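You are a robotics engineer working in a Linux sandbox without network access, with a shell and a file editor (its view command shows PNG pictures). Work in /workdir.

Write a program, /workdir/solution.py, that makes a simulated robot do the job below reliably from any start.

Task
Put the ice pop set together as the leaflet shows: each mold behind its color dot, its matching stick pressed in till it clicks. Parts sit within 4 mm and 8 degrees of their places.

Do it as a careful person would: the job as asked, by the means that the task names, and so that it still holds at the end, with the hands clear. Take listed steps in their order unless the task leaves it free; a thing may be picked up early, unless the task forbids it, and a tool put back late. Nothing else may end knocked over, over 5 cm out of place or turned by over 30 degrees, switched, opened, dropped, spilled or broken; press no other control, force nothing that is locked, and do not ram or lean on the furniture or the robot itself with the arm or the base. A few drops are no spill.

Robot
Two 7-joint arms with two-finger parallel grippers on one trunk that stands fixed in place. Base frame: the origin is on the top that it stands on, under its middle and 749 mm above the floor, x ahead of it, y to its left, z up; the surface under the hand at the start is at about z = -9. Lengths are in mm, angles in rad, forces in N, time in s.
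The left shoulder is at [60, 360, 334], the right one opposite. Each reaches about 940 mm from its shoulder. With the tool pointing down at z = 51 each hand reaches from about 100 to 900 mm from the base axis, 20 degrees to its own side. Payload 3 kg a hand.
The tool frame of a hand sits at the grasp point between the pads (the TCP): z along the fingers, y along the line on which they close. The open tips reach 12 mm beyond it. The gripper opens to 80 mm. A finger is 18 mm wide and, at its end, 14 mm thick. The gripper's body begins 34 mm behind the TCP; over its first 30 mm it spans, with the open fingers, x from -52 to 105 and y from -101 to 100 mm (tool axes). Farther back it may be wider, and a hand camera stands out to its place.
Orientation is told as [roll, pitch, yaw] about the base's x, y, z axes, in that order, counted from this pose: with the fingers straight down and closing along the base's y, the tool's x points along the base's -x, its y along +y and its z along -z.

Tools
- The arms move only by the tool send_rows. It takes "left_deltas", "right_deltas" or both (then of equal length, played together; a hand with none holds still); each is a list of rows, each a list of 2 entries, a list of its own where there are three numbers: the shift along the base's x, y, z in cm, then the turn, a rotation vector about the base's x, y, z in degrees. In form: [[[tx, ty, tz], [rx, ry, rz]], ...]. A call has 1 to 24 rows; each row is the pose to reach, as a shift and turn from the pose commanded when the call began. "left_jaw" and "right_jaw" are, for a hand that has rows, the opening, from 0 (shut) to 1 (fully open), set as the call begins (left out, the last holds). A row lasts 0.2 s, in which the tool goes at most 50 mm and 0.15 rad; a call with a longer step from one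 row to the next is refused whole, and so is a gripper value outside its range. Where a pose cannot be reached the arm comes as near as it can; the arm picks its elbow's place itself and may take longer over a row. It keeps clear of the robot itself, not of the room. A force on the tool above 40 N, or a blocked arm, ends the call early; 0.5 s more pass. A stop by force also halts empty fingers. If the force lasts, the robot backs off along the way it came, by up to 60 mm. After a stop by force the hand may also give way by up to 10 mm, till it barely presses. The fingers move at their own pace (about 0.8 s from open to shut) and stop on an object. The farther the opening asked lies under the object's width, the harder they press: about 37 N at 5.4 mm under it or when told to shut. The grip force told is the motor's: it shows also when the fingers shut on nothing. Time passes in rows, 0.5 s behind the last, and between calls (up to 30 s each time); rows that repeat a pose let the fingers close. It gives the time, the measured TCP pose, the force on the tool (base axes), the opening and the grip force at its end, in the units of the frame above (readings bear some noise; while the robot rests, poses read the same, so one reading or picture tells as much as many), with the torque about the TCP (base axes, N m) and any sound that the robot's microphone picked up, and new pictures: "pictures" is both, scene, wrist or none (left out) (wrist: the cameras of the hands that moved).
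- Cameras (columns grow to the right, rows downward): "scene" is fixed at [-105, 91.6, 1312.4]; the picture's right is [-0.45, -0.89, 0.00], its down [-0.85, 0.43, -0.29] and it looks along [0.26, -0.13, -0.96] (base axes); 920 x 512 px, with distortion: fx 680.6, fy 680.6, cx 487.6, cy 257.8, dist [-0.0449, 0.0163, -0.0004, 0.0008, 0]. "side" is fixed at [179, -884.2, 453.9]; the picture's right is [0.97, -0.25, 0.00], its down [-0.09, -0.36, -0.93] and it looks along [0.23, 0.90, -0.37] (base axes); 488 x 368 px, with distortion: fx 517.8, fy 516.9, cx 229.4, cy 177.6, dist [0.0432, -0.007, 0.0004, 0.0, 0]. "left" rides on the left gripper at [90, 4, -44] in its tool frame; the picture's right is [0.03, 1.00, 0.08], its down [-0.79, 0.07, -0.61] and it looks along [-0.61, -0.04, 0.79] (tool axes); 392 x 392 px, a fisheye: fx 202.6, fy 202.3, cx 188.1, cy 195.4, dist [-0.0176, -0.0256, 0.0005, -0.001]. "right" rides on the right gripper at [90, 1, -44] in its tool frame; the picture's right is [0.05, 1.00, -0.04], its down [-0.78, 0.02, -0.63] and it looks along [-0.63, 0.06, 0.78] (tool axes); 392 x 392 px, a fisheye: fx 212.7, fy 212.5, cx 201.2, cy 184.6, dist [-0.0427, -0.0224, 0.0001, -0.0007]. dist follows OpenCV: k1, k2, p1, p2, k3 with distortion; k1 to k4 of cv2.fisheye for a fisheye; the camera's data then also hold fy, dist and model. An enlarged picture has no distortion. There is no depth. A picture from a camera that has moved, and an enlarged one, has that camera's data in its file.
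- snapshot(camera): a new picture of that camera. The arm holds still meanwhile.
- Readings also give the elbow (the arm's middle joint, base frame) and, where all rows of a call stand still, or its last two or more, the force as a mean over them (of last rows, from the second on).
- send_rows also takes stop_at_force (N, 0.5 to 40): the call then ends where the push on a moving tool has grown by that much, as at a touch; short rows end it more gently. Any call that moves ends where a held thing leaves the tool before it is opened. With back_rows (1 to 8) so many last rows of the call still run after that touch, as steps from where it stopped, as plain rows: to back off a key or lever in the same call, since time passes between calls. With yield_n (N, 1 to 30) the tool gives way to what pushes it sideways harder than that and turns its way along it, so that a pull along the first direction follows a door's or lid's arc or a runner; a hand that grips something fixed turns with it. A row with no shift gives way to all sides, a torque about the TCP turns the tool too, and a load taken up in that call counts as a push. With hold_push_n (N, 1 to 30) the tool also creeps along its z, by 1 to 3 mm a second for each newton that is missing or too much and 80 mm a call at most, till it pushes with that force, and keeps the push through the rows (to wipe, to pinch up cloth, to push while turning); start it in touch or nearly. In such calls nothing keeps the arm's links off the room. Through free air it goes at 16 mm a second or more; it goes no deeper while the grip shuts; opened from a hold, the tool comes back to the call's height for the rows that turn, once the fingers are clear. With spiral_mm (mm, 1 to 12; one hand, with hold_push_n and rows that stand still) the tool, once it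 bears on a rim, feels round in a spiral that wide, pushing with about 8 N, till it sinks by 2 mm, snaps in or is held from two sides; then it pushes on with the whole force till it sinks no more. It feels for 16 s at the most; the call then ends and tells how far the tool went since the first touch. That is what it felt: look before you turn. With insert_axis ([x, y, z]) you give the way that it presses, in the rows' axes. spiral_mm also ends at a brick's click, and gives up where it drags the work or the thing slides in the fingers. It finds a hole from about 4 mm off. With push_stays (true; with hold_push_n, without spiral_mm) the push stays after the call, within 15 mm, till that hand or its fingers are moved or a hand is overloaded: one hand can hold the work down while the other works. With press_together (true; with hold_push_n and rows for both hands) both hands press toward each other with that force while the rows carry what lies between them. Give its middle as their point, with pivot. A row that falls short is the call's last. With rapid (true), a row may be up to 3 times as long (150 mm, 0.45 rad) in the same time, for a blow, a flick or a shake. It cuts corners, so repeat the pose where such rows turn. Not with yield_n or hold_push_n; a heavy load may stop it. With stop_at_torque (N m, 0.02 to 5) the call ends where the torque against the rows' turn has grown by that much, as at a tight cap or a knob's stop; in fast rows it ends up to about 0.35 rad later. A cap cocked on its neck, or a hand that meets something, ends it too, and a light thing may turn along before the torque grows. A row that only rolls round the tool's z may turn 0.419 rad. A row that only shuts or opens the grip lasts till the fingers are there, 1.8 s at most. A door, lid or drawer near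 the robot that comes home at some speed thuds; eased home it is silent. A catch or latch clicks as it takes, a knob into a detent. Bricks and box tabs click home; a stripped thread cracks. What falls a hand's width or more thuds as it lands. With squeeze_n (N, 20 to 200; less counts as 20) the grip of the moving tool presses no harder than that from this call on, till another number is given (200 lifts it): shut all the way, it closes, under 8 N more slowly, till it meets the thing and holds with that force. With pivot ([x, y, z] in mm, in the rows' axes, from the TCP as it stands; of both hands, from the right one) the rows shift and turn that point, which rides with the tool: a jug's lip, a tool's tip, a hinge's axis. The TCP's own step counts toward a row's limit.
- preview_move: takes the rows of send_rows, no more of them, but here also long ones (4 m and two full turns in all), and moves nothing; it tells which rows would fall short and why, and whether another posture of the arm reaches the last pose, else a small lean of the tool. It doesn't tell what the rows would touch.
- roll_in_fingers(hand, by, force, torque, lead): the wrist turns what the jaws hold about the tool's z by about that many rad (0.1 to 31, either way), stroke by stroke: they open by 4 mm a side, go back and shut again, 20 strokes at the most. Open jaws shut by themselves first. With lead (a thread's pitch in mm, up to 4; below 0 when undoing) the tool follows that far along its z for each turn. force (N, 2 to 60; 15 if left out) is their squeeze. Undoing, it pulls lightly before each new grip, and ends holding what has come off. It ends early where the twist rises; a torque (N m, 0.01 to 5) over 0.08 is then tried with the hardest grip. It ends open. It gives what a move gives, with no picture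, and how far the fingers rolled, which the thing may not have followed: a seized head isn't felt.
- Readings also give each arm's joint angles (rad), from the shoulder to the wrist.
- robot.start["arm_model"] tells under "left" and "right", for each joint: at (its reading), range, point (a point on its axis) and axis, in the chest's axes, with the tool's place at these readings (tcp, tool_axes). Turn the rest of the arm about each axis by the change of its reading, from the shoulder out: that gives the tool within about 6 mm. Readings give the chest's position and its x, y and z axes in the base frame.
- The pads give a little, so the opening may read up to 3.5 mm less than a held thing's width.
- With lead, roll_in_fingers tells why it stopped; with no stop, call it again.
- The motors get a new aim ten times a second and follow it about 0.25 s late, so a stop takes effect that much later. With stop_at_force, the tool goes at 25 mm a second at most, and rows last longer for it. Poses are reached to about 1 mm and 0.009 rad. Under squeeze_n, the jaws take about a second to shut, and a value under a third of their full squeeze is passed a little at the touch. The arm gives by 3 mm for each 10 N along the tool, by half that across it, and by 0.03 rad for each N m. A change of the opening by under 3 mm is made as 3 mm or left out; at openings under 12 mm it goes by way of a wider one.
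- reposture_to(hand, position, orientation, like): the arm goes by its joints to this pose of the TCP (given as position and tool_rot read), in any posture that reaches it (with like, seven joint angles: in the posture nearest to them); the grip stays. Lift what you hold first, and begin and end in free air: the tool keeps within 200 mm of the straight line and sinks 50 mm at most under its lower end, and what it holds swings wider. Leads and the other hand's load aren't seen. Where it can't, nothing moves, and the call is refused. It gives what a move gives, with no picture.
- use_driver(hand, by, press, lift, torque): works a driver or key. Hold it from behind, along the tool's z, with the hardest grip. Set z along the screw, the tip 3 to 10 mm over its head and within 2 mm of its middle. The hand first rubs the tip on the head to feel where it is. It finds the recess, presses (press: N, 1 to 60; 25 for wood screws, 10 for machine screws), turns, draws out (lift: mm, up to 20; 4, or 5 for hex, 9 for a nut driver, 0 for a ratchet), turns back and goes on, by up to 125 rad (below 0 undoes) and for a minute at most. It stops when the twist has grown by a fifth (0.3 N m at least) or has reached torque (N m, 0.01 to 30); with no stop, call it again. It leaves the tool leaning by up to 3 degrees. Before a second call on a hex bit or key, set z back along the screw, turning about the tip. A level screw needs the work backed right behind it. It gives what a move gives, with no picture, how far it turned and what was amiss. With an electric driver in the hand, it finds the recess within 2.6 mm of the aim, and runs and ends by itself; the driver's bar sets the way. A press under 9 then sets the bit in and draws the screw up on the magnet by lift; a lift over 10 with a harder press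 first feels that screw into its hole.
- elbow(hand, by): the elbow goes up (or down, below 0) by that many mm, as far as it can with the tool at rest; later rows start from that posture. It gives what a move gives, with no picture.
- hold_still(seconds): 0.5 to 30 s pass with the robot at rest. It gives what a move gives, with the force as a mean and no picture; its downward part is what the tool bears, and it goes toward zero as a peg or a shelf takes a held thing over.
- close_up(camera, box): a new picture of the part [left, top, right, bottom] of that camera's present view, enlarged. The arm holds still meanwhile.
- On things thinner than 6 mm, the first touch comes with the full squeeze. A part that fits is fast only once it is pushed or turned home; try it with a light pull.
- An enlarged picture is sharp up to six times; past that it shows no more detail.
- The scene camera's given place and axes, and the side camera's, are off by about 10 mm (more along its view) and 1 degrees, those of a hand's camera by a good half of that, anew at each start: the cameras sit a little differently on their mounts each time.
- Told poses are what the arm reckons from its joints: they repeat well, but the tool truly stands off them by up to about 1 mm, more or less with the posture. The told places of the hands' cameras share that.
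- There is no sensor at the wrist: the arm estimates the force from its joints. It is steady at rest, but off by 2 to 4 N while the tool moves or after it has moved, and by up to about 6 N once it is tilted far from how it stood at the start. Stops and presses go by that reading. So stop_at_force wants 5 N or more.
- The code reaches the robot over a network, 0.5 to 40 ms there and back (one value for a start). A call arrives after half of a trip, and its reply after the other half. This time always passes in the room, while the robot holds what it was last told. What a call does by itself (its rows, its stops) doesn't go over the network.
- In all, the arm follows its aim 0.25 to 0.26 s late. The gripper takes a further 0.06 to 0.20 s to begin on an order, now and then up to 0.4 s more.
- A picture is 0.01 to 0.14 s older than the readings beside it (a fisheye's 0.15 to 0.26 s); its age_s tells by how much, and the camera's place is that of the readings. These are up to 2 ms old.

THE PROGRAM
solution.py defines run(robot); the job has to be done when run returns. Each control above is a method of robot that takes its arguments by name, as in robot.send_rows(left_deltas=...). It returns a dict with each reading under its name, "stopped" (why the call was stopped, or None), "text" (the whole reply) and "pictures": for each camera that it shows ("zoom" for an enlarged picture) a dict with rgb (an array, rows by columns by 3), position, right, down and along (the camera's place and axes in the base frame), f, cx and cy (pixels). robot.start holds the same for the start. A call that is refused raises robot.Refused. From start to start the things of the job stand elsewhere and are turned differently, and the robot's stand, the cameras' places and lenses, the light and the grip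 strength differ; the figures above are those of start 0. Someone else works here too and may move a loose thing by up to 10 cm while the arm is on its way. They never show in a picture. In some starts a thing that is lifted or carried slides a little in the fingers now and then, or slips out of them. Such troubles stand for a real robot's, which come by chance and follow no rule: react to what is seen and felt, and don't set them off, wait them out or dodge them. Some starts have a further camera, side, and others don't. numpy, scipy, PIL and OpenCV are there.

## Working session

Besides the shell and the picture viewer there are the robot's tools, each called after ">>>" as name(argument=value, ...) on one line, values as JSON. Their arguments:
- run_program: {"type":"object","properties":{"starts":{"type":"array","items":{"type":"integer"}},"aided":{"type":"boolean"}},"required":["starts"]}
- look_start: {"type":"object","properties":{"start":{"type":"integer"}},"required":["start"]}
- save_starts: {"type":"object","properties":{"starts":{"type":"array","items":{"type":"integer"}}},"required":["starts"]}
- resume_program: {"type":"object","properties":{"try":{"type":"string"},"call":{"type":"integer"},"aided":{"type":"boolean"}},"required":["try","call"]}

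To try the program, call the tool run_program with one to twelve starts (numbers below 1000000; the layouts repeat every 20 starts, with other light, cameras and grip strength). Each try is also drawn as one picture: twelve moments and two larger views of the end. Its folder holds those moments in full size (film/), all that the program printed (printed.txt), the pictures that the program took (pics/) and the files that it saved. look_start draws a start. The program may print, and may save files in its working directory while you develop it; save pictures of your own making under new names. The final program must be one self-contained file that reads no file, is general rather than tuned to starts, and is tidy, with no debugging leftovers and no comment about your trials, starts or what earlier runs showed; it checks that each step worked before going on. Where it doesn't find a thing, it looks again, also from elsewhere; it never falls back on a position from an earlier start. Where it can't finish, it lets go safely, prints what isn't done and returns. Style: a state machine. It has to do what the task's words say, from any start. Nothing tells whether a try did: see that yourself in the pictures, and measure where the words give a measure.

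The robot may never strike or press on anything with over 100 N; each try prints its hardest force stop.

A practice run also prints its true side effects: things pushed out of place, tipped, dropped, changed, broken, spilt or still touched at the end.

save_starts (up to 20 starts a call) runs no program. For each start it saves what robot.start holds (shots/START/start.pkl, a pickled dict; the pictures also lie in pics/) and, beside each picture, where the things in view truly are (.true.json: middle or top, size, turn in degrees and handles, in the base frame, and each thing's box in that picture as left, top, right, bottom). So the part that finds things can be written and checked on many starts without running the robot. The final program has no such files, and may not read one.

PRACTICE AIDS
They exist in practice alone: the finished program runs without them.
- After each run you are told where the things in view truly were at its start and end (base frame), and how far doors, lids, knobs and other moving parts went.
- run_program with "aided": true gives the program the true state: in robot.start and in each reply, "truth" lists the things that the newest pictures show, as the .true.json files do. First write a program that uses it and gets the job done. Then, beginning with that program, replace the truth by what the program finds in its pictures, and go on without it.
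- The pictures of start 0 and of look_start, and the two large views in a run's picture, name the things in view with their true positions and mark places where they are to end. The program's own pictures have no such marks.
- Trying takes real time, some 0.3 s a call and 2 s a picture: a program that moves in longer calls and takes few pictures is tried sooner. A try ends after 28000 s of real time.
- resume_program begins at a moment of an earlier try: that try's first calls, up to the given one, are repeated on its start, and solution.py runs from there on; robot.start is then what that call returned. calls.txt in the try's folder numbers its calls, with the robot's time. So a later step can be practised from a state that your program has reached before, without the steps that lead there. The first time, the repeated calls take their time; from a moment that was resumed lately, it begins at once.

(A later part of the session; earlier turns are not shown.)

```bash
cd /workdir && cat dev/src/b_shapes.py dev/src/g_table.py
```

```text
# ---------------------------------------------------------------- the things, at their nominal size

HUES = {"red": 3, "orange": 25, "yellow": 50, "green": 120, "blue": 221, "purple": 274}
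STAND_HEIGHT, DOT_RADIUS, SEAT_HEIGHT = 49.5, 5.8, 42.0
# The stand's frame lies in the middle of its top plate, with y toward the back row.
SLOTS = np.array([(x, y, 0.0) for y in (32, -32) for x in (68, 0, -68)])
DOTS = SLOTS - 21 * Y
STAND_RIM = np.array([(-108, -64.4, 0), (-108, 64.4, 0), (108, 64.4, 0), (108, -64.4, 0)])
STAND_BASE = np.array([box(106, 62, (-44, -49.5)), box(104, 53, (-8, -44))])
PLATE_SPOTS = np.concatenate([grid((-90, -68, -34, 0, 34, 68, 90), (-8, 55), [0]), grid((-34, 34), (-32, 32), [0])])
# The frames of leaflet, tray and board lie on the table.  The leaflet leans back along its x.
LEAFLET_SHEET = np.array([(0, -210, 0), (0, 210, 0), (152, 210, 265), (152, -210, 265)], float)
LEAFLET_BOXES = np.array([put(turn(Y, 30), box((0, 10), 210, (0, 305), 3)), box((110, 195), 210, (0, 190), 3)])
TRAY_RIM = np.array([(-130, -135, 14), (-130, 135, 14), (130, 135, 14), (130, -135, 14)], float)
BOARD_HEIGHT = 66.0


def loft(*rings):
    """The corner points of a convex piece from rounded rectangles: (z, half x, half y, radius)."""
    angles = np.radians(grid((0, 90, 180, 270), (0.1, 30, 60, 89.9)).sum(1))
    ways = np.column_stack([np.cos(angles), np.sin(angles), 0 * angles])
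    return np.concatenate([np.sign(ways) * (x - r, y - r, 0) + r * ways + z * Z for z, x, y, r in rings])


class Shape:
    """A union of convex pieces.  A rest is a turn in which it can lie, and its height over the table there."""

    def __init__(self, pieces, scale, rests=()):
        self.pieces = [piece * scale for piece in pieces]
        self.boxes = np.array([box(*zip(piece.min(0), piece.max(0))) for piece in self.pieces])
        points = np.concatenate(self.pieces)
        self.middle = (points.min(0) + points.max(0)) / 2
        self.core = max(self.boxes, key=lambda one: np.sort(one[3, :3])[1:].prod())[:3, 3]  # the middle of the broadest piece
        self.rests = [shift(z=height - carry(rest, points)[:, 2].min()) @ rest for rest, height in rests]


def plate_shape(scale):
    return Shape([loft((0, 108, 64.4, 10), (-4, 108, 64.4, 10))], scale)


# The frames of mold and stick coincide when the stick is home: z up, origin in the mold's mouth.
def mold_shape(scale):
    rim = loft((-0.3, 26.3, 14.9, 4.2), (-3.2, 26.3, 14.9, 4.2))
    body = loft((-3, 22.5, 12.0, 4), (-82, 20.1, 9.3, 4.2), (-84.4, 18.3, 7.5, 2.6))
    return Shape([rim, body], scale, [(turn(X, 86), 3), (turn(Y, 85.5), 3), (np.eye(4), 3), (turn(X, 180), 3)])


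def stick_shape(scale):
    guard = loft((0.3, 27.7, 16.4, 5.8), (4.0, 27.7, 16.4, 5.8))
    handle = loft((4, 10.9, 6.1, 3), (38.6, 10.9, 6.1, 3), (40.8, 10, 5.2, 2.1), (41.7, 7.9, 3.1, 0.1))
    plug = loft((0.5, 21.4, 10.4, 3), (-3.1, 21.4, 10.4, 3), (-6.3, 19.1, 8.1, 1.5))
    blade = loft((-6, 6.2, 1.35, 1.3), (-57, 6.2, 1.35, 1.3))
    lying = [(turn(axis, degrees), 0) for axis, degrees in ((X, 75), (X, 106), (Y, 69), (Y, 115))]
    return Shape([guard, handle, plug, blade], scale, [(np.eye(4), 15 * scale), *lying])


# ---------------------------------------------------------------- what is known of the table

@dataclass(eq=False)
class Grasp:
    """The tool's pose in a part's frame.  With a top grasp the part can be set in; a plain one is square to it."""
    tool: np.ndarray
    width: float
    opening: float
    cost: float
    top: bool
    plain: bool


def list_grasps(tops, sides, scale):
    """Grasps from the top and from the sides.  A site is (closing axis, height, width, cost), the best one first."""
    grasps = []
    leans = [180] + [180 + way * lean for lean in (15, 30, 38, 45, 52) for way in (1, -1)]
    kinds = (True, tops, leans, (0,), (14, 8)), (False, sides, range(90, 450, 15), (1, 4, 7, 10, 12), (13, 7))
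    for top, sites, angles, backs, spares in kinds:
        for site, degrees, back, spare, way in itertools.product(sites, angles, backs, spares, (1, -1)):
            closing, height, width, cost = site
            along = carry(turn(closing, degrees), Z)
            tool = facing(along, way * np.cross(closing, along), height * scale * Z - back * along)
            plain = site is sites[0] and degrees % 180 == angles[0] % 180 and (back, spare) == (backs[0], spares[0])
            if back < 8 or width > 20:
                grasps.append(Grasp(tool, width * scale, width * scale + spare, cost + (back / 9) ** 4 + 8 / spare, top, plain))
    return grasps


def mold_grasps(scale):
    sides = [(X, -54, 42.4, 0.0), (X, -44, 43.0, 0.3), (X, -66, 41.7, 0.5), (X, -26, 44.1, 0.8),
             (X, -15, 44.6, 1.5), (Y, -54, 21.1, 0.0), (Y, -44, 21.8, 0.3), (Y, -70, 20.0, 0.5)]
    return list_grasps([(Y, -5, 29.5, 0.0)], sides, scale)


def stick_grasps(scale):
    sides = [(X, -24, 12.4, 0.0), (X, -36, 12.4, 0.5), (X, 22, 21.8, 0.3),
             (Y, -24, 2.8, 0.2), (Y, -36, 2.8, 0.7), (Y, 22, 12.2, 0.3)]
    tops = [(closing, height, width, cost + (height - 19) / 5)
            for closing, width, cost in ((Y, 12.2, 0.0), (X, 21.8, 1.5)) for height in (19, 26, 34)]
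    guard_edges = [facing(-out, way * np.cross(Z, out), (reach * out + 2 * Z) * scale + 12 * out)
                   for out, reach in ((X, 22.5), (-X, 22.5), (Y, 11.3), (-Y, 11.3)) for way in (1, -1)]
    return list_grasps(tops, sides, scale) + [Grasp(tool, 4.0, 16.0, 3.0, False, False) for tool in guard_edges]


def nearest_way_round(place, like):
    """A part looks the same after half a turn about its length."""
    return place if like is None or place[:3, 0] @ like[:3, 0] > 0 else place @ turn(Z, 180)


@dataclass(eq=False)
class Part:
    color: str
    kind: str
    slot: int
    shape: Shape
    grasps: list
    pose: np.ndarray = None
    home: np.ndarray = None
    placed: bool = False
    clicked: bool = False
    setbacks: int = 0
    hints: list = field(default_factory=list)  # where to look for it while it is lost
    failed: list = field(default_factory=list)  # the picks that went wrong

    def __str__(self):
        return f"{self.color} {self.kind}"

    @property
    def step(self):
        """The leaflet's order: molds before sticks, the back row before the front row."""
        return self.kind == "stick", self.slot // 3

    @property
    def middle(self):
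        return carry(self.pose, self.shape.middle)


class Table:
    """The poses of the things as last seen.  A part that is held or lost has none."""

    def __init__(self, stand, scale, colors):
        self.stand, self.scale = stand, scale
        self.level = stand[2, 3] - STAND_HEIGHT * scale
        self.plate = plate_shape(scale)
        self.leaflet = self.tray = joined([])
        self.tray_frame = None
        kinds = [("mold", mold_shape(scale), mold_grasps(scale)), ("stick", stick_shape(scale), stick_grasps(scale))]
        self.parts = [Part(color, kind, slot, shape, grasps)
                      for kind, shape, grasps in kinds for slot, color in enumerate(colors)]

    def twin(self, part):
        return next(other for other in self.parts if other.slot == part.slot and other is not part)

    def seat(self, part):
        """Where the part belongs: a mold in its slot, a stick in its mold."""
        twin = self.twin(part)
        if part.kind == "stick" and twin.placed:
            return twin.pose
        return self.stand @ shift(*(SLOTS[part.slot] + SEAT_HEIGHT * Z) * self.scale)

    def in_its_mold(self, part, place):
        offset = inv(self.seat(part)) @ place
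        return part.kind == "stick" and norm(offset[:2, 3]) < 22 and abs(offset[2, 3]) < 40 and offset[2, 2] > 0.85

    def in_stand(self, part):
        return part.placed or part.pose is not None and self.in_its_mold(part, part.pose)

    def note(self, part, place):
        part.pose, part.hints = place, []
        standing = place[2, 2] > 0.98 and abs(place[2, 3] - self.level - part.shape.rests[0][2, 3]) < 8
        if part.kind == "stick" and standing:
            if part.home is not None and apart(part.home, place)[0] > 12:
                self.move_board(nearest_way_round(place, part.home) @ inv(part.home))
            part.home = place

    def lose(self, part, place=None):
        """Forgets a part's pose.  It will be looked for at the given place first, then where it was."""
        part.hints = [carry(hint, part.shape.middle) for hint in (place, part.pose) if hint is not None] + part.hints
        part.pose, part.placed = None, False

    def move_board(self, move):
        for part in self.parts:
            if part.home is not None:
                part.home = move @ part.home

    def note_stand(self, place):
        """What sits in the stand goes along with it."""
        place = flat_pose(*place[:2, 3], self.stand[2, 3], np.degrees(spin(place)[2]))
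        for part in list(filter(self.in_stand, self.parts)):
            self.note(part, place @ inv(self.stand) @ part.pose)
        self.stand = place

    def note_tray(self, frame, scale):
        x, y, z = TRAY_RIM[2] * scale - Z
        walls = [box(way * np.array([x - 8, x]), y, (0, z)) for way in (1, -1)]
        walls += [box(x, way * np.array([y - 8, y]), (0, z)) for way in (1, -1)]
        self.tray_frame, self.tray = frame, put(frame, np.array([*walls, box(x, y, (0, 2))]))

    def board(self):
        """The sticks' board, as a box round the places where they stood."""
        homes = [part.home[:2, 3] for part in self.parts if part.home is not None]
        if not homes:
            return joined([])
        middle, size, degrees = cv2.minAreaRect(np.float32(homes))
        x, y = np.array(size) / 2 + 42 * self.scale
        return put(flat_pose(*middle, self.level, degrees), box(x, y, (0, BOARD_HEIGHT * self.scale)))[None]

    def part_boxes(self, but=()):
        return joined(put(part.pose, part.shape.boxes)
                      for part in self.parts if part.pose is not None and part not in but)

    def in_the_way(self, part):
        """The stray parts that lie over this part's seat."""
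        way = put(self.seat(part), scaled(box(24, 13, (-SEAT_HEIGHT, 100)), self.scale))[None]
        return [other for other in self.parts if other is not part and other.pose is not None and not other.placed
                and clearance(put(other.pose, other.shape.boxes)[None], way)[0] < 1]

    def stand_box(self):
        return put(self.stand, scaled(box(108, 64.4, (-STAND_HEIGHT, 0)), self.scale))[None]

    def screens(self, but=()):
        """What may hide a part."""
        return joined([self.part_boxes(but), self.stand_box(), self.board(), self.leaflet])

    def obstacles(self, but=()):
        return joined([self.screens(but), self.tray, [box(1500, 1500, (self.level - 100, self.level))]])
```

```bash
cd /workdir && cat dev/src/i_plan.py
```

```text
# ---------------------------------------------------------------- planning and making moves

MARGIN, LIFT, HOVER = 15.0, 110.0, 125.0
LIFT_COSTS = {LIFT: 0.0, 63.0: 3.0}
ARM_GAP = 21.0  # what the robot keeps between its two arms
STEEP = -0.6  # at the table, the upward part of a tool's z is below this
HANDOVER, DETOUR = 3.0, 10.0  # the costs of changing hands, and of laying a part down to grasp it anew
PARKING_SPOTS = ((470, 600, 350), (470, 520, 350), (380, 520, 350), (330, 440, 350))
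CARRYING_SPOTS = ((370, 380, 220), (370, 330, 260), (330, 400, 300))


@dataclass
class Hold:
    """A part in a hand; `held` is its pose in the tool's frame."""
    hand: str
    part: Part
    grasp: Grasp
    held: np.ndarray

    @property
    def boxes(self):
        return put(self.held, self.part.shape.boxes)


@dataclass(eq=False)
class Pick:
    """A way to pick a part up.  The posture is the one a lift's length before the grasp."""
    cost: float
    hand: str = None
    grasp: Grasp = None
    lift: float = LIFT
    posture: np.ndarray = None


def backed(tool, distances):
    return np.array([tool @ shift(z=-distance) for distance in distances])


def raised(tool, heights):
    return np.array([shift(z=height) @ tool for height in heights])


def pick_stroke(tool, lift):
    return joined([backed(tool, (lift, 50, 25, 0)), raised(tool, (25, 50, lift))])


def tightness(room):
    return np.where(room > 0.5, 6 / (1 + abs(room)), np.inf)


def outlying(poses):
    """Below 1 for poses over the middle of the table, where a part that slips out won't fall to the floor."""
    return norm((poses[..., :2, 3] - (330, 0)) / (280, 470), axis=-1)


def viewpoint(rig, hand, spot, axes, distance, squint):
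    """The tool pose with these axes from which the camera sees the spot, `squint` degrees off the fingers' line."""
    return shift(*(spot - carry(axes, rig.brackets[hand][:3, 3] + carry(turn(Y, -squint), distance * Z)))) @ axes


def takeovers(part, tool, gap, top):
    """The plain top grasps, or side grasps, that leave room for another hand which holds the part like this."""
    giver = put(tool, hand_boxes(gap))[None]
    return [grasp for grasp in part.grasps if grasp.plain and grasp.top == top
            and clearance(giver, put(grasp.tool, hand_boxes(grasp.opening)))[0] > 3]


def lying_rest(part, tool):
    """Of the ways that the part can lie on the table, the one in which this tool points down the most."""
    rests = [rest @ turn(Z, way) for rest in part.shape.rests if abs(rest[2, 2]) < 0.5 for way in (0, 180)]
    rest = min(rests, key=lambda rest: (rest @ tool)[2, 2])
    return shift(*-carry(rest, part.shape.middle) * (1, 1, 0)) @ rest


class Mover:
    """Finds postures and ways that keep clear of the things and of the robot, and moves the arms along them."""

    def __init__(self, rig, obstacles):
        self.rig, self.obstacles = rig, obstacles
        self.hold = None
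        self.parked = {hand: joined([]) for hand in HANDS}
        self.random = np.random.default_rng(0)

    def carries(self, hand):
        return self.hold is not None and self.hold.hand == hand

    def riding(self, hand):
        load = [self.hold.boxes] if self.carries(hand) else []
        return joined([hand_boxes(self.rig.gap(hand)), *load])

    def bulk(self, hand):
        return self.rig.arms[hand].bulk(self.rig.posture(hand)[None], self.riding(hand))[0]

    def around(self, hand, other_arm=None, but=()):
        """What this arm has to keep clear of.  Unless its boxes are given, the other arm is taken to be parked."""
        other = OTHER[hand]
        other_arm = joined([self.rig.arms[other].column, self.parked[other] if other_arm is None else other_arm])
        return joined([self.obstacles(but), self.rig.fixtures, padded(other_arm, ARM_GAP)])

    def room(self, hand, postures, riding, obstacles):
        arm = self.rig.arms[hand]
        bulk = arm.bulk(postures, riding)
        return np.minimum(clearance(bulk, obstacles), clearance(bulk[:, 6:], arm.column))

    def hand_room(self, hand, tools, riding, obstacles):
        return clearance(put(tools[..., None, :, :], riding), joined([obstacles, self.rig.arms[hand].column]))

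    def follow(self, hand, strokes, obstacles):
        """For each row of tool poses, the best postures that lead through it, and their cost (infinite if none)."""
        arm, strokes = self.rig.arms[hand], np.array(strokes)
        seeds = np.array([arm.seeds(stroke[0]) for stroke in strokes])
        goals = np.repeat(strokes, seeds.shape[1], axis=0)
        postures, chain, costs = seeds.reshape(-1, 7), [], 0.0
        for step in range(strokes.shape[1]):
            postures, reached = arm.solve(goals[:, step], postures, 0 if step else 30)
            room = self.room(hand, postures, joined([]), obstacles)
            costs = np.maximum(costs, np.where(reached, arm.strain(postures) + tightness(room), np.inf))
            chain.append(postures)
        costs = costs + 0.03 * abs(chain[0] - self.rig.posture(hand)).sum(1)
        best = np.arange(len(strokes)) * seeds.shape[1] + costs.reshape(len(strokes), -1).argmin(1)
        return np.stack(chain, 1)[best], costs[best]

    def route(self, hand, goal):
        """Postures that lead to the goal's in free air, the shortest way through a random road map, or None."""
        arm, riding = self.rig.arms[hand], self.riding(hand)
        obstacles = self.around(hand, self.bulk(OTHER[hand]))
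        nodes = np.array([self.rig.posture(hand), goal])
        needed = np.minimum(self.room(hand, nodes, riding, obstacles) - 1, MARGIN)

        farthest = max(1, *outlying(arm.tools(nodes))) if self.carries(hand) else np.inf

        def free(i, j, leeway):
            postures = np.linspace(nodes[i], nodes[j], int(abs(nodes[i] - nodes[j]).max() / 0.04) + 3)
            from_ends = abs(postures[:, None] - nodes[:2]).max(2)
            margins = np.minimum((needed + 40 * np.maximum(from_ends - 0.1, 0)).min(1), MARGIN)
            return (outlying(arm.tools(postures)).max() < farthest + leeway
                    and np.all(self.room(hand, postures, riding, obstacles) >= margins))

        for scatter, leeway in ((0.0, 0.05), (0.15, 0.05), (0.3, 0.05), (0.3, 0.25), (0.6, np.inf)):
            extra = nodes[0] + np.clip(self.random.uniform(-0.2, 1.2, (60, 1)), 0, 1) * (goal - nodes[0])
            extra = np.clip(extra + self.random.normal(0, scatter, extra.shape), arm.low + 0.15, arm.high - 0.15)
            nodes = np.concatenate([nodes, extra[self.room(hand, extra, riding, obstacles) > 25][:20 * bool(scatter)]])
            queue, visited = [(0.0, 0.0, [0])], set()
            while queue:
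                _, length, way = heapq.heappop(queue)
                if way[-1] in visited or (len(way) > 1 and not free(*way[-2:], leeway)):
                    continue
                if way[-1] == 1:
                    return nodes[way]
                visited.add(way[-1])
                for node, leg in enumerate(norm(nodes - nodes[way[-1]], axis=1) + 0.3):
                    heapq.heappush(queue, (length + leg + norm(nodes[node] - goal), length + leg, way + [node]))
        return None

    def try_travel(self, hand, goal, posture):
        """Takes the tool to a pose if there is a free way, and tells whether there was."""
        rig, arm = self.rig, self.rig.arms[hand]
        if within(goal, rig.tool(hand), 1.5, 1) and abs(posture - rig.posture(hand)).max() < 1:
            return True
        way = self.route(hand, posture)
        if way is None:
            return False
        stops = [stop for start, end in zip(way, way[1:])
                 for stop in np.linspace(start, end, int(abs(end - start)[:6].max() / 1.1) + 2)[1:]]
        for tool, stop in zip([*arm.tools(np.array(stops))[:-1], goal], stops):
            self.advance(hand, tool, stop)
        return True

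    def advance(self, hand, tool, posture, halvings=3):
        """Goes one leg of a way by the joints.  What the robot refuses is gone by halves, the shortest bits straight."""
        rig = self.rig
        try:
            rig.swing(hand, tool, posture)
        except rig.robot.Refused:
            if halvings:
                halfway = (rig.posture(hand) + posture) / 2
                self.advance(hand, rig.arms[hand].tools(halfway[None])[0], halfway, halvings - 1)
                self.advance(hand, tool, posture, halvings - 1)
            else:
                rig.slide(hand, tool, stop_at_force=12)
        if not within(tool, rig.tool(hand), 15, 8):
            raise Setback(f"the {hand} arm was stopped on its way")

    def travel(self, hand, goal, posture):
        if not self.try_travel(hand, goal, posture):
            raise Setback(f"the {hand} arm has no free way")

    def go(self, hand, goals, other_arm=None):
        """Goes to the first of these tool poses that is free and within easy reach.  Tells whether there was one."""
        goals = np.array(goals)
        obstacles = self.around(hand, self.bulk(OTHER[hand]) if other_arm is None else other_arm)
        goals = goals[self.hand_room(hand, goals, self.riding(hand), obstacles) > MARGIN]
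        for batch in (goals[first:first + 12] for first in range(0, len(goals), 12)):
            postures, costs = self.follow(hand, batch[:, None], obstacles)
            if any(self.try_travel(hand, batch[k], postures[k, 0]) for k in np.nonzero(costs < 2.5)[0][:2]):
                return True
        return False

    def retire(self, hand):
        spots = CARRYING_SPOTS if self.carries(hand) else PARKING_SPOTS
        if not self.go(hand, [flat_pose(x, SIDE[hand] * y, z, SIDE[hand] * 30) @ DOWN for x, y, z in spots]):
            return False
        if not self.carries(hand):
            self.parked[hand] = self.bulk(hand)
        return True

    def park(self, hand):
        """Takes an arm to its own side; the other arm too, if that one is in its way."""
        if not (self.retire(hand) or self.retire(OTHER[hand]) and self.retire(hand)):
            raise Setback(f"the {hand} arm can't get out of the way")

    def watch(self, seat):
        """Brings the free hand to where its camera sees the held part and its seat from the side, if it can."""
        hand, tool = OTHER[self.hold.hand], self.rig.tool(self.hold.hand)
        points = corners(joined([put(tool, self.hold.boxes[:1]), put(seat, self.hold.part.shape.boxes[:1])]))
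        screens = joined([self.obstacles(()), self.rig.fixtures, put(tool, joined([PALM, HAND_CAMERA]))])
        options = []
        for bearing, distance, slope, squint in grid(range(0, 360, 15), (310, 380, 460), (22, 34), (58, 40)):
            axes = turn(Z, bearing) @ turn(Y, slope + squint - 90) @ DOWN
            goal = viewpoint(self.rig, hand, points.mean(0), axes, distance, squint)
            eye = carry(goal, self.rig.brackets[hand][:3, 3])
            askew = 1 - abs(unit((eye - tool[:3, 3]) * (1, 1, 0)) @ tool[:3, 1])
            crossing_over = ramp(-SIDE[hand] * goal[1, 3], -250, 100)
            options.append((2 * askew + crossing_over + distance / 150 + 4 * hidden(eye, points, screens).mean(), goal))
        self.rig.open(hand, FULL_GAP)
        working = joined(put(shift(z=-drop), padded(self.bulk(self.hold.hand), 10)) for drop in (0, HOVER / 2, HOVER))
        working = put(shift(z=seat[2, 3] + HOVER - (tool @ self.hold.held)[2, 3]), working)
        return self.go(hand, [goal for _, goal in sorted(options, key=lambda option: option[0])], working)

    def lowering(self, hand, tools, gap, height, but=()):
        """For lowering the tool from a height into each of these poses: the posture up there, and the cost."""
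        strokes = np.array([raised(tool, (height, height / 2, 0)) for tool in tools])
        obstacles = self.around(hand, but=but)
        postures, costs = self.follow(hand, strokes, obstacles)
        return postures[:, 0], costs + tightness(self.hand_room(hand, strokes, hand_boxes(gap), obstacles).min(1))

    def setting_in(self, hand, part, grasp, seat):
        tools = [seat @ turn(Z, way) @ grasp.tool for way in (0, 180)]
        return self.lowering(hand, tools, grasp.width + 8, HOVER, [part])[1].min()

    def fitting_grasps(self, part, place, but=()):
        grasps = [grasp for grasp in part.grasps if (place @ grasp.tool)[2, 2] < STEEP]
        hands = np.array([put(place @ grasp.tool, hand_boxes(grasp.opening)) for grasp in grasps])
        fitting = (clearance(hands, self.obstacles([part, *but])) > 0.5) & (clearance(hands[:, 6:], put(place, part.shape.boxes)) > 4)
        return list(itertools.compress(grasps, fitting))

    def list_picks(self, part, place):
        """The picks that the hands have room for, the cheapest first."""
        around = {hand: self.around(hand, but=[part]) for hand in HANDS}
        picks = []
        for grasp, hand in itertools.product(self.fitting_grasps(part, place), HANDS):
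            tool = place @ grasp.tool
            strokes = np.array([pick_stroke(tool, lift) for lift in LIFT_COSTS])
            rooms = self.hand_room(hand, strokes, hand_boxes(grasp.opening), around[hand]).min(1)
            failures = sum(hand == tried.hand and within(grasp.tool, tried.grasp.tool, 15, 10) for tried in part.failed)
            cost = (grasp.cost + HANDOVER * (not grasp.top) + 6 * (1 + tool[2, 2]) + 2 * failures ** 2
                    + 2 * ramp(-SIDE[hand] * tool[1, 3], -100, 150))
            picks += [Pick(cost + LIFT_COSTS[lift] + tightness(room), hand, grasp, lift) for lift, room in zip(LIFT_COSTS, rooms)]
        return sorted(picks, key=lambda pick: pick.cost)

    def plan_pick(self, part, place, seat):
        """The best pick that an arm can reach, counting the way on to the seat.  Its cost is infinite if there is none."""
        @functools.cache
        def onward(hand, grasp, at_once=False):
            takers = [] if grasp.top else takeovers(part, grasp.tool, grasp.opening, top=True)
            direct = (self.setting_in(hand, part, grasp, seat) if grasp.top
                      else onward(OTHER[hand], takers[0], True) if takers else np.inf)
            layings = 1 if (lying_rest(part, grasp.tool) @ grasp.tool)[2, 2] < STEEP else 2
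            return direct if at_once else min(direct, DETOUR * layings + HANDOVER * grasp.top)

        picks, best = self.list_picks(part, place), Pick(np.inf)
        while picks and picks[0].cost < best.cost - 0.5:
            hand = picks[0].hand
            batch = [pick for pick in picks if pick.hand == hand][:12]
            picks = [pick for pick in picks if pick not in batch]
            strokes = [pick_stroke(place @ pick.grasp.tool, pick.lift) for pick in batch]
            for pick, postures, cost in zip(batch, *self.follow(hand, strokes, self.around(hand, but=[part]))):
                if pick.cost + cost < best.cost:
                    pick.cost, pick.posture = pick.cost + cost + onward(hand, pick.grasp), postures[0]
                    best = min(best, pick, key=lambda one: one.cost)
        return best

    def standing(self, level, but=()):
        """The boxes of all that rises over the table."""
        boxes = joined([self.obstacles(but), self.rig.fixtures, *(arm.column for arm in self.rig.arms.values())])
        return boxes[[corners([one])[:, 2].max() > level + 6 for one in boxes]]

    def ways_out(self, part, level):
        """Rows of shifts that take a lying part over the table without pushing anything, to the most open places first."""
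        boxes = put(part.pose, part.shape.boxes)
        moves = np.array([turn(Z, bearing) @ shift(length) @ turn(Z, -bearing)
                          for bearing, length in grid(range(0, 360, 10), (30, 60, 100, 150))])
        ways = np.eye(4) + np.linspace(0, 1, 9)[:, None, None] * (moves - np.eye(4))[:, None]
        room = clearance(put(ways[:, :, None], boxes), self.standing(level, [part]), enough=90)
        free = (room.min(1) > min(room[0, 0] - 0.5, 3)) & (outlying(moves @ part.pose) < max(outlying(part.pose), 1.15))
        openness = [np.log1p(len(self.fitting_grasps(part, move @ part.pose))) - norm(move[:3, 3]) / 150 for move in moves[free]]
        return ways[free][np.argsort(openness + room[free, -1] / 30)[::-1]]

    def plan_drag(self, part, seat, level):
        """How shut fingers can draw a part to where it can be picked: hand, first and last tool pose, posture; or None."""
        boxes = put(part.pose, part.shape.boxes)
        if corners(boxes)[:, 2].min() > level + 20 or abs(part.pose[2, 2]) > 0.7:
            return None
        plumb = carry(part.pose, part.shape.core) + np.arange(60, -1, -1)[:, None] * Z
        top = shift(*plumb[hidden(plumb[0], plumb, padded(boxes, -1)).argmax()])
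        leans = grid(range(0, 360, 15), (0, 20, -20, 40, -40), (0, 20, -20))
        starts = np.array([top @ turn(Z, yaw) @ DOWN @ turn(Y, pitch) @ turn(X, roll) for yaw, pitch, roll in leans])
        # The fingertips bear on the part with their lowest corner.
        starts = np.array([start @ shift(*-np.clip(100 * -start[2, :3], (-9, -14, 11), (9, 14, 11))) for start in starts])
        hands = sorted(HANDS, key=lambda hand: -SIDE[hand] * top[1, 3])
        for way, hand in itertools.product(self.ways_out(part, level)[:30], hands):
            strokes = joined([[shift(z=LIFT)], way[::2], [shift(z=LIFT) @ way[-1]]]) @ starts[:, None]
            around = self.around(hand, but=[part])
            costs = tightness(self.hand_room(hand, strokes, hand_boxes(0), around).min(1) - 1) + abs(leans[:, 1:]).sum(1) / 20
            if np.isfinite(costs.min()):
                best = np.argsort(costs)[:24]
                postures, efforts = self.follow(hand, strokes[best], around)
                k = np.argmin(costs[best] + efforts)
                if np.isfinite(costs[best[k]] + efforts[k]) and np.isfinite(self.plan_pick(part, way[-1] @ part.pose, seat).cost):
                    return hand, *strokes[best[k], [1, -2]], postures[k, 0]
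        return None

    def plan_handover(self, grasps):
        """Where the hands can meet: the part's pose, one of the grasps, and the postures of giver and waiting taker."""
        giver, taker = self.hold.hand, OTHER[self.hold.hand]
        giving = inv(self.hold.held)
        variants = grid((340, 410, 280), (0, 80, -80), (235, 300), (0, -30, -60, 25), (0, 25, -25), (0, 20, -20))
        oddness = abs(variants - variants[0]) @ (1 / 70, 1 / 80, 1 / 65, 1 / 30, 1 / 25, 1 / 20)
        around = {hand: self.around(hand, joined([])) for hand in HANDS}
        for batch in np.array_split(variants[np.argsort(oddness)][:180], 15) if grasps else []:
            options = []
            for grasp, (x, y, z, tip, yaw, roll) in itertools.product(grasps, batch):
                across = SIDE[giver] * (grasp.tool - giving)[:3, 2]
                up = 0.01 * grasp.tool[:3, 0] - (grasp.tool + giving)[:3, 2]
                level = inv(facing(up, np.cross(across, up), (grasp.tool + giving)[:3, 3] / 2))
                options.append((flat_pose(x, y, z, yaw) @ turn(X, roll) @ turn(Y, tip) @ level, grasp))
            strokes = {giver: np.array([backed(place @ giving, (0, 80)) for place, _ in options]),
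                       taker: np.array([backed(place @ grasp.tool, (0, 70)) for place, grasp in options])}
            postures, bulks, costs = {}, {}, 0.0
            for hand in HANDS:
                postures[hand], efforts = self.follow(hand, strokes[hand], around[hand])
                room = self.hand_room(hand, strokes[hand], self.riding(hand), around[hand]).min(1)
                bulks[hand] = self.rig.arms[hand].bulk(postures[hand][:, 0], FLANGE)
                costs = costs + efforts + tightness(room - MARGIN)
            for k in np.argsort(costs):
                if costs[k] < 4 and clearance(bulks[giver][k][None], bulks[taker][k])[0] > ARM_GAP + 5:
                    return *options[k], postures[giver][k, 0], postures[taker][k, 1]
        return None

    def plan_set_down(self, places, height):
        """Those poses that the held part can be lowered into from a height, best first, with the postures up there."""
        tools = np.array(places) @ inv(self.hold.held)
        postures, costs = self.lowering(self.hold.hand, tools, self.hold.grasp.width + 8, height)
        return [(places[k], postures[k]) for k in np.argsort(costs) if np.isfinite(costs[k])]

    def free_places(self, level):
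        """Poses on open parts of the table in which the held part can lie with room for a hand."""
        shape, giving = self.hold.part.shape, inv(self.hold.held)
        rest = lying_rest(self.hold.part, giving)
        draws = self.random.uniform((180, -440, level, 0), (580, 440, level, 360), (1500, 4))
        places = np.array([flat_pose(*draw) for draw in draws]) @ rest
        places = places[outlying(places) < 1.05]
        hand = put(giving, hand_boxes(self.hold.grasp.width + 14))
        room = clearance(put(places[:, None], joined([hand, shape.boxes])), self.standing(level), enough=MARGIN)
        return places[np.argsort(-room, kind="stable")[:30]]
```

```bash
cd /workdir && for r in 023_start69 023_start71; do echo "=== $r"; grep -n -B18 -A22 "PRINT.*\(pick\|set_in\|check\)" runs/$r/log.txt | grep -v "refit .* stick" | cut -c1-230; done; sed -n '232,243p' runs/023_start67/log.txt | cut -c1-200
```

```text
=== 023_start69
121- 260.9     send right [254.3 242.4  42.5] off [-0.2  0.2 -0.3] gap 45.1 F [0.5 0.8 0.7]   
122- 262.4     send right [254.3 242.1 127.4] off [-0.2  0.  -0.4] gap 45.1 F [0.1 0.7 1.8]   
123- 262.4 == ROUTE red mold call 184
124- 262.4 == HAND_OVER red mold call 184
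125- 274.2   hold right [39, 40] [0.94] [-1.3 -0.4 -0. ] [-0.2 -1.   0.2] 
126- 279.5     send left [344.1  10.5 240.7] off [ 0.3 -0.5 -0.2] gap 29.4 F [ 0.5 -0.4  1. ]   
127- 280.7     send left [343.6  10.7 240.6] off [-0.2 -0.3 -0.3] gap 29.4 F [ 2.5 -0.1  0.7]   
128- 283.7   hold left [41, 42] [0.98] [ 0.7  0.2 -0.3] [ 0.6 -0.8  0.1] 
129- 283.7 == ROUTE red mold call 200
130- 283.7 == CARRY red mold call 200
131- 296.4   watch True [  45.7 -274.2 -174. ]
132- 297.4   stand 43 True [0.93] [216.1 -35.9  43.6] -156.6 
133- 297.4 == SET_IN red mold call 209
134- 297.4   hold left [45, 46] [0.98] [0.6 0.2 0.2] [ 0.7 -0.8  0.2] 
135- 298.6     send left [291.7 -37.7 185.6] off [-0.4  0.5  0. ] gap 29.4 F [ 1.2 -1.2  1.9]   
136- 301.1     send left [292.3 -38.5 135.7] off [ 0.2 -0.3  0.2] gap 29.2 F [ 0.5 -0.5  1.5]   
137- 302.7     send left [292.1 -38.3 119. ] off [ 0.1 -0.1 39.5] gap 29.2 F [0.4 0.8 0.3] NOT REACHED stopped in row 5 (left hand): the force on the tool changed by as much as was asked; the commanded pose now lies on the row's l
138- 302.7   hold left [47, 48] [0.96] [ 0.6 -0.   0. ] [ 1.8 -1.  -0.1] 
139: 302.7 PRINT red mold, set_in: it met something on its way in
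140- 302.7 == RECOVER red mold call 216
141- 303.8     send left [292.1 -38.3 119.3] off [0.  0.  0.3] gap 29.2 F [0.5 0.7 0.3]   
142- 306.4     send left [291.6 -38.6 205. ] off [-0.5 -0.3  0.9] gap 29.2 F [ 0.7  1.1 -2.2]   
143- 306.4 == SURVEY red mold call 219
144- 312.7   stand 50 True [] [216.  -35.5  43.6] -156.6 
145- 312.7   refit yellow mold [51, 52] [0.98] [0.9 0.2] 
146- 312.7   refit purple mold [51, 52] [0.87] [0.9 0.9] 
147- 312.7   refit blue mold [51, 52] [0.77] [2.3 0.6] 
148- 312.7   refit green mold [51, 52] [0.7] [0.3 0.5] 
155- 312.7 == ROUTE red mold call 225
156- 312.7 == CARRY red mold call 225
157- 322.1   watch True [  44.7 -271.1 -178.2]
158- 323.0   stand 53 True [0.93] [216.3 -35.9  43.6] -156.6 
159- 323.0 == SET_IN red mold call 231
160- 323.0   hold left [55, 56] [0.99] [ 0.4 -0.1  0.2] [ 2.2 -0.9 -0.2] 
161- 324.2     send left [292.1 -37.8 185.5] off [ 0.3  0.2 -0.1] gap 29.2 F [0.9 0.  0.9]   
--
251- 574.6   watch True [  41.3 -276.6 -170. ]
252- 575.5   stand 89 True [0.93] [216.6 -35.4  43.6] -156.6 
253- 575.5 == SET_IN green mold call 394
254- 575.5   hold left [91, 92] [0.99] [-0.2  0.2  0.7] [-0.3 -0.1  0.1] 
255- 577.5     send left [266.9  20.  186.4] off [ 0.5 -0.4  0.3] gap 28.9 F [0.8 0.5 0.1]   
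256- 580.0     send left [266.4  20.3 136.8] off [ 0.  -0.1  0.7] gap 28.9 F [0.1 0.5 1.5]   
257- 583.0     send left [266.7  20.3  80.5] off [ 0.3 -0.1  0.4] gap 28.9 F [ 1.1 -0.1  1.4]   
258- 587.4 == CHECK green mold call 402
259- 587.4   refit green mold [93, 94] [0.94] [0.6 1. ] 
260- 587.4 == CHOOSE green mold call 404
261- 587.4   plan purple mold cost 18.8 left z -23 w 44 open 51 tilt 39 lift 110 [ 0.2  0.1 -0.   2.7  0.1  1.1 -0. ]
262- 587.4 == APPROACH purple mold call 404
263- 587.4   plan purple mold cost 18.8 left z -23 w 44 open 51 tilt 39 lift 110 [ 0.2  0.1 -0.   2.7  0.1  1.1 -0. ]
264- 612.7   refit purple mold [95] [0.98] [0.6 0.1] 
265- 612.7 == PICK purple mold call 409
266- 612.7   plan purple mold cost 18.5 left z -23 w 44 open 51 tilt 39 lift 110 [ 0.2  0.1 -0.   2.7  0.1  1.1 -0. ]
267- 624.4   refit purple mold [96] [0.99] [0.4 0.2] 
268- 626.4     send left [280.6 317.2  39.2] off [20.  -1.  24.1] gap 51.8 F [ 2.3 -2.1  1.6] NOT REACHED stopped in row 2 (left hand): the force on the tool changed by as much as was asked; the commanded pose now lies on the row'
269: 626.4 PRINT purple mold, pick: the fingers didn't get round it
270- 626.4 == RECOVER purple mold call 414
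271- 630.4 == SURVEY purple mold call 417
272- 632.5   stand 98 True [] [215.8 -35.6  43.6] -156.7 
279- 632.5   spot purple mold [99] 0.48 0.62 None
280- 632.5   spot purple mold [100] 0 0.62 None
281- 632.5   spot purple mold [99] 0.48 0.62 None
282- 632.5   spot purple mold [100] 0 0.62 None
283- 632.5 == CHOOSE purple mold call 422
284- 632.5 == SEARCH purple mold call 422
285- 666.8   locate purple mold [101, 102, 103, 104, 105] 0.84 0.84 [240.4 319.2  10. ] 
286- 666.8 == CHOOSE purple mold call 445
287- 666.8   plan purple mold cost 19.8 left z -47 w 42 open 49 tilt 40 lift 110 [0.1 0.1 0.1 2.7 0.1 1.1 0. ]
288- 666.8 == APPROACH purple mold call 445
289- 666.8   plan purple mold cost 19.8 left z -47 w 42 open 49 tilt 40 lift 110 [0.1 0.1 0.1 2.7 0.1 1.1 0. ]
290- 694.4   refit purple mold [106] [1.0] [0.4 0.2] 
291- 694.4 == PICK purple mold call 449
=== 023_start71
236- 506.6     send right [270.9 283.2 123.1] off [-0.1 -0.6  0.2] gap 43.1 F [-0.7  1.  -0.6]   
237- 506.6 == ROUTE purple mold call 333
238- 506.6 == HAND_OVER purple mold call 333
239- 518.2   hold right [77, 78] [0.81] [ 0.9 -0.2 -0.3] [ 0.1 -0.5 -0.4] 
240- 523.4     send left [342.    8.  238.3] off [ 0.3 -0.4  0.1] gap 27.7 F [ 1.   0.3 -2.4]   
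241- 524.5     send left [342.    8.  238.3] off [ 0.3 -0.4  0.1] gap 27.7 F [ 0.9  0.3 -2.8]   
242- 527.5   hold left [79, 80] [0.84] [-0.1  0.3  0.3] [0.3 0.4 0.5] 
243- 527.5 == ROUTE purple mold call 349
244- 527.5 == CARRY purple mold call 349
245- 538.8   watch True [  30.3 -284.5 -179.8]
246- 539.7   stand 81 True [0.97] [ 362.3 -119.1   38.8] 5.8 
247- 539.7 == SET_IN purple mold call 357
248- 539.7   hold left [83, 84] [0.94] [-0.3  0.5  1. ] [0.5 0.2 0.5] 
249- 540.8     send left [ 429.2 -143.5  179. ] off [-0.3  0.4 -0.6] gap 27.7 F [ 0.3 -0.6  1.3]   
250- 543.3     send left [ 429.4 -143.6  129.5] off [-0.1  0.3 -0.1] gap 27.7 F [-0.2 -0.4  0.4]   
251- 546.2     send left [ 429.6 -143.7   73.4] off [ 0.2  0.2 -0.2] gap 27.7 F [ 0.1 -1.7 -0.8]   
252- 550.1 == CHECK purple mold call 365
253- 550.1   refit purple mold [85, 86] [0.86] [1.9 7.1] 
254: 550.1 PRINT purple mold, check: the purple mold doesn't sit right
255- 550.1 == RECOVER purple mold call 367
256- 552.0 == SURVEY purple mold call 369
257- 560.2   stand 88 True [1.0] [ 361.6 -119.4   38.8] 5.9 
258- 560.2   stand 88 True [] [ 361.6 -119.4   38.8] 5.9 
259- 560.2   refit purple mold [89, 90] [0.91] [0.7 0.1] 
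266- 560.2 == CHOOSE purple mold call 376
267- 560.2   plan purple mold cost 2.7 right z -5 w 28 open 42 tilt 7 lift 110 [ 0.6 -0.   0.   2.6 -0.2  0.7  0.6]
268- 560.2 == APPROACH purple mold call 376
269- 560.2   plan purple mold cost 2.7 right z -5 w 28 open 42 tilt 7 lift 110 [ 0.6 -0.   0.   2.6 -0.2  0.7  0.6]
270- 568.4   refit purple mold [91] [0.9] [1.1 0.1] 
271- 568.4 == PICK purple mold call 380
272- 568.4   plan purple mold cost 2.5 right z -5 w 28 open 42 tilt 7 lift 110 [ 0.5 -0.   0.   2.6 -0.2  0.7  0.6]
273- 572.1   refit purple mold [92] [0.83] [0.5 0. ] 
274- 577.0     send right [ 430.9 -144.7   71.7] off [ 0.3 -0.1 -0. ] gap 28.3 F [ 0.9 -1.7  0.7]   
275- 578.1     send right [ 430.9 -144.7   71.7] off [ 0.3 -0.1 -0. ] gap 28.0 F [ 0.9 -1.6  0.7]   
276- 579.2     send right [ 430.5 -144.8   97. ] off [-0.2 -0.1  0.2] gap 28.0 F [ 0.2 -0.4 -1.5]   
 613.3 == CHOOSE blue mold call 349
 613.3   plan purple mold cost 18.0 left z -21 w 43 open 56 tilt 40 lift 110 [-0.   0.   0.   2.7 -0.   1.1  0.1]
 613.3 == APPROACH purple mold call 349
 613.3   plan purple mold cost 18.0 left z -21 w 43 open 56 tilt 40 lift 110 [-0.   0.   0.   2.7 -0.   1.1  0.1]
 644.7   refit purple mold [85] [0.98] [6.6 0.7] 
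 644.7 == PICK purple mold call 356
 644.7   plan purple mold cost 17.9 left z -21 w 43 open 56 tilt 40 lift 110 [-0.   0.   0.   2.7 -0.   1.1  0.1]
 656.3   refit purple mold [86] [0.99] [0.3 0.1] 
 661.3     send left [241.5 362.2  23.4] off [0.1 0.2 0.5] gap 45.6 F [ 2.  -1.2 -0.7]   
 662.4     send left [241.5 362.2  23.4] off [0.1 0.2 0.5] gap 45.6 F [ 2.2 -1.3 -0.5]   
 663.5     send left [241.  362.2  48. ] off [-0.4  0.2  0.1] gap 45.6 F [ 0.6 -0.9 -0.8]   
 665.0     send left [241.2 362.  133.7] off [-0.2 -0.   0.8] gap 45.6 F [ 0.7 -0.7 -1.4]   
```

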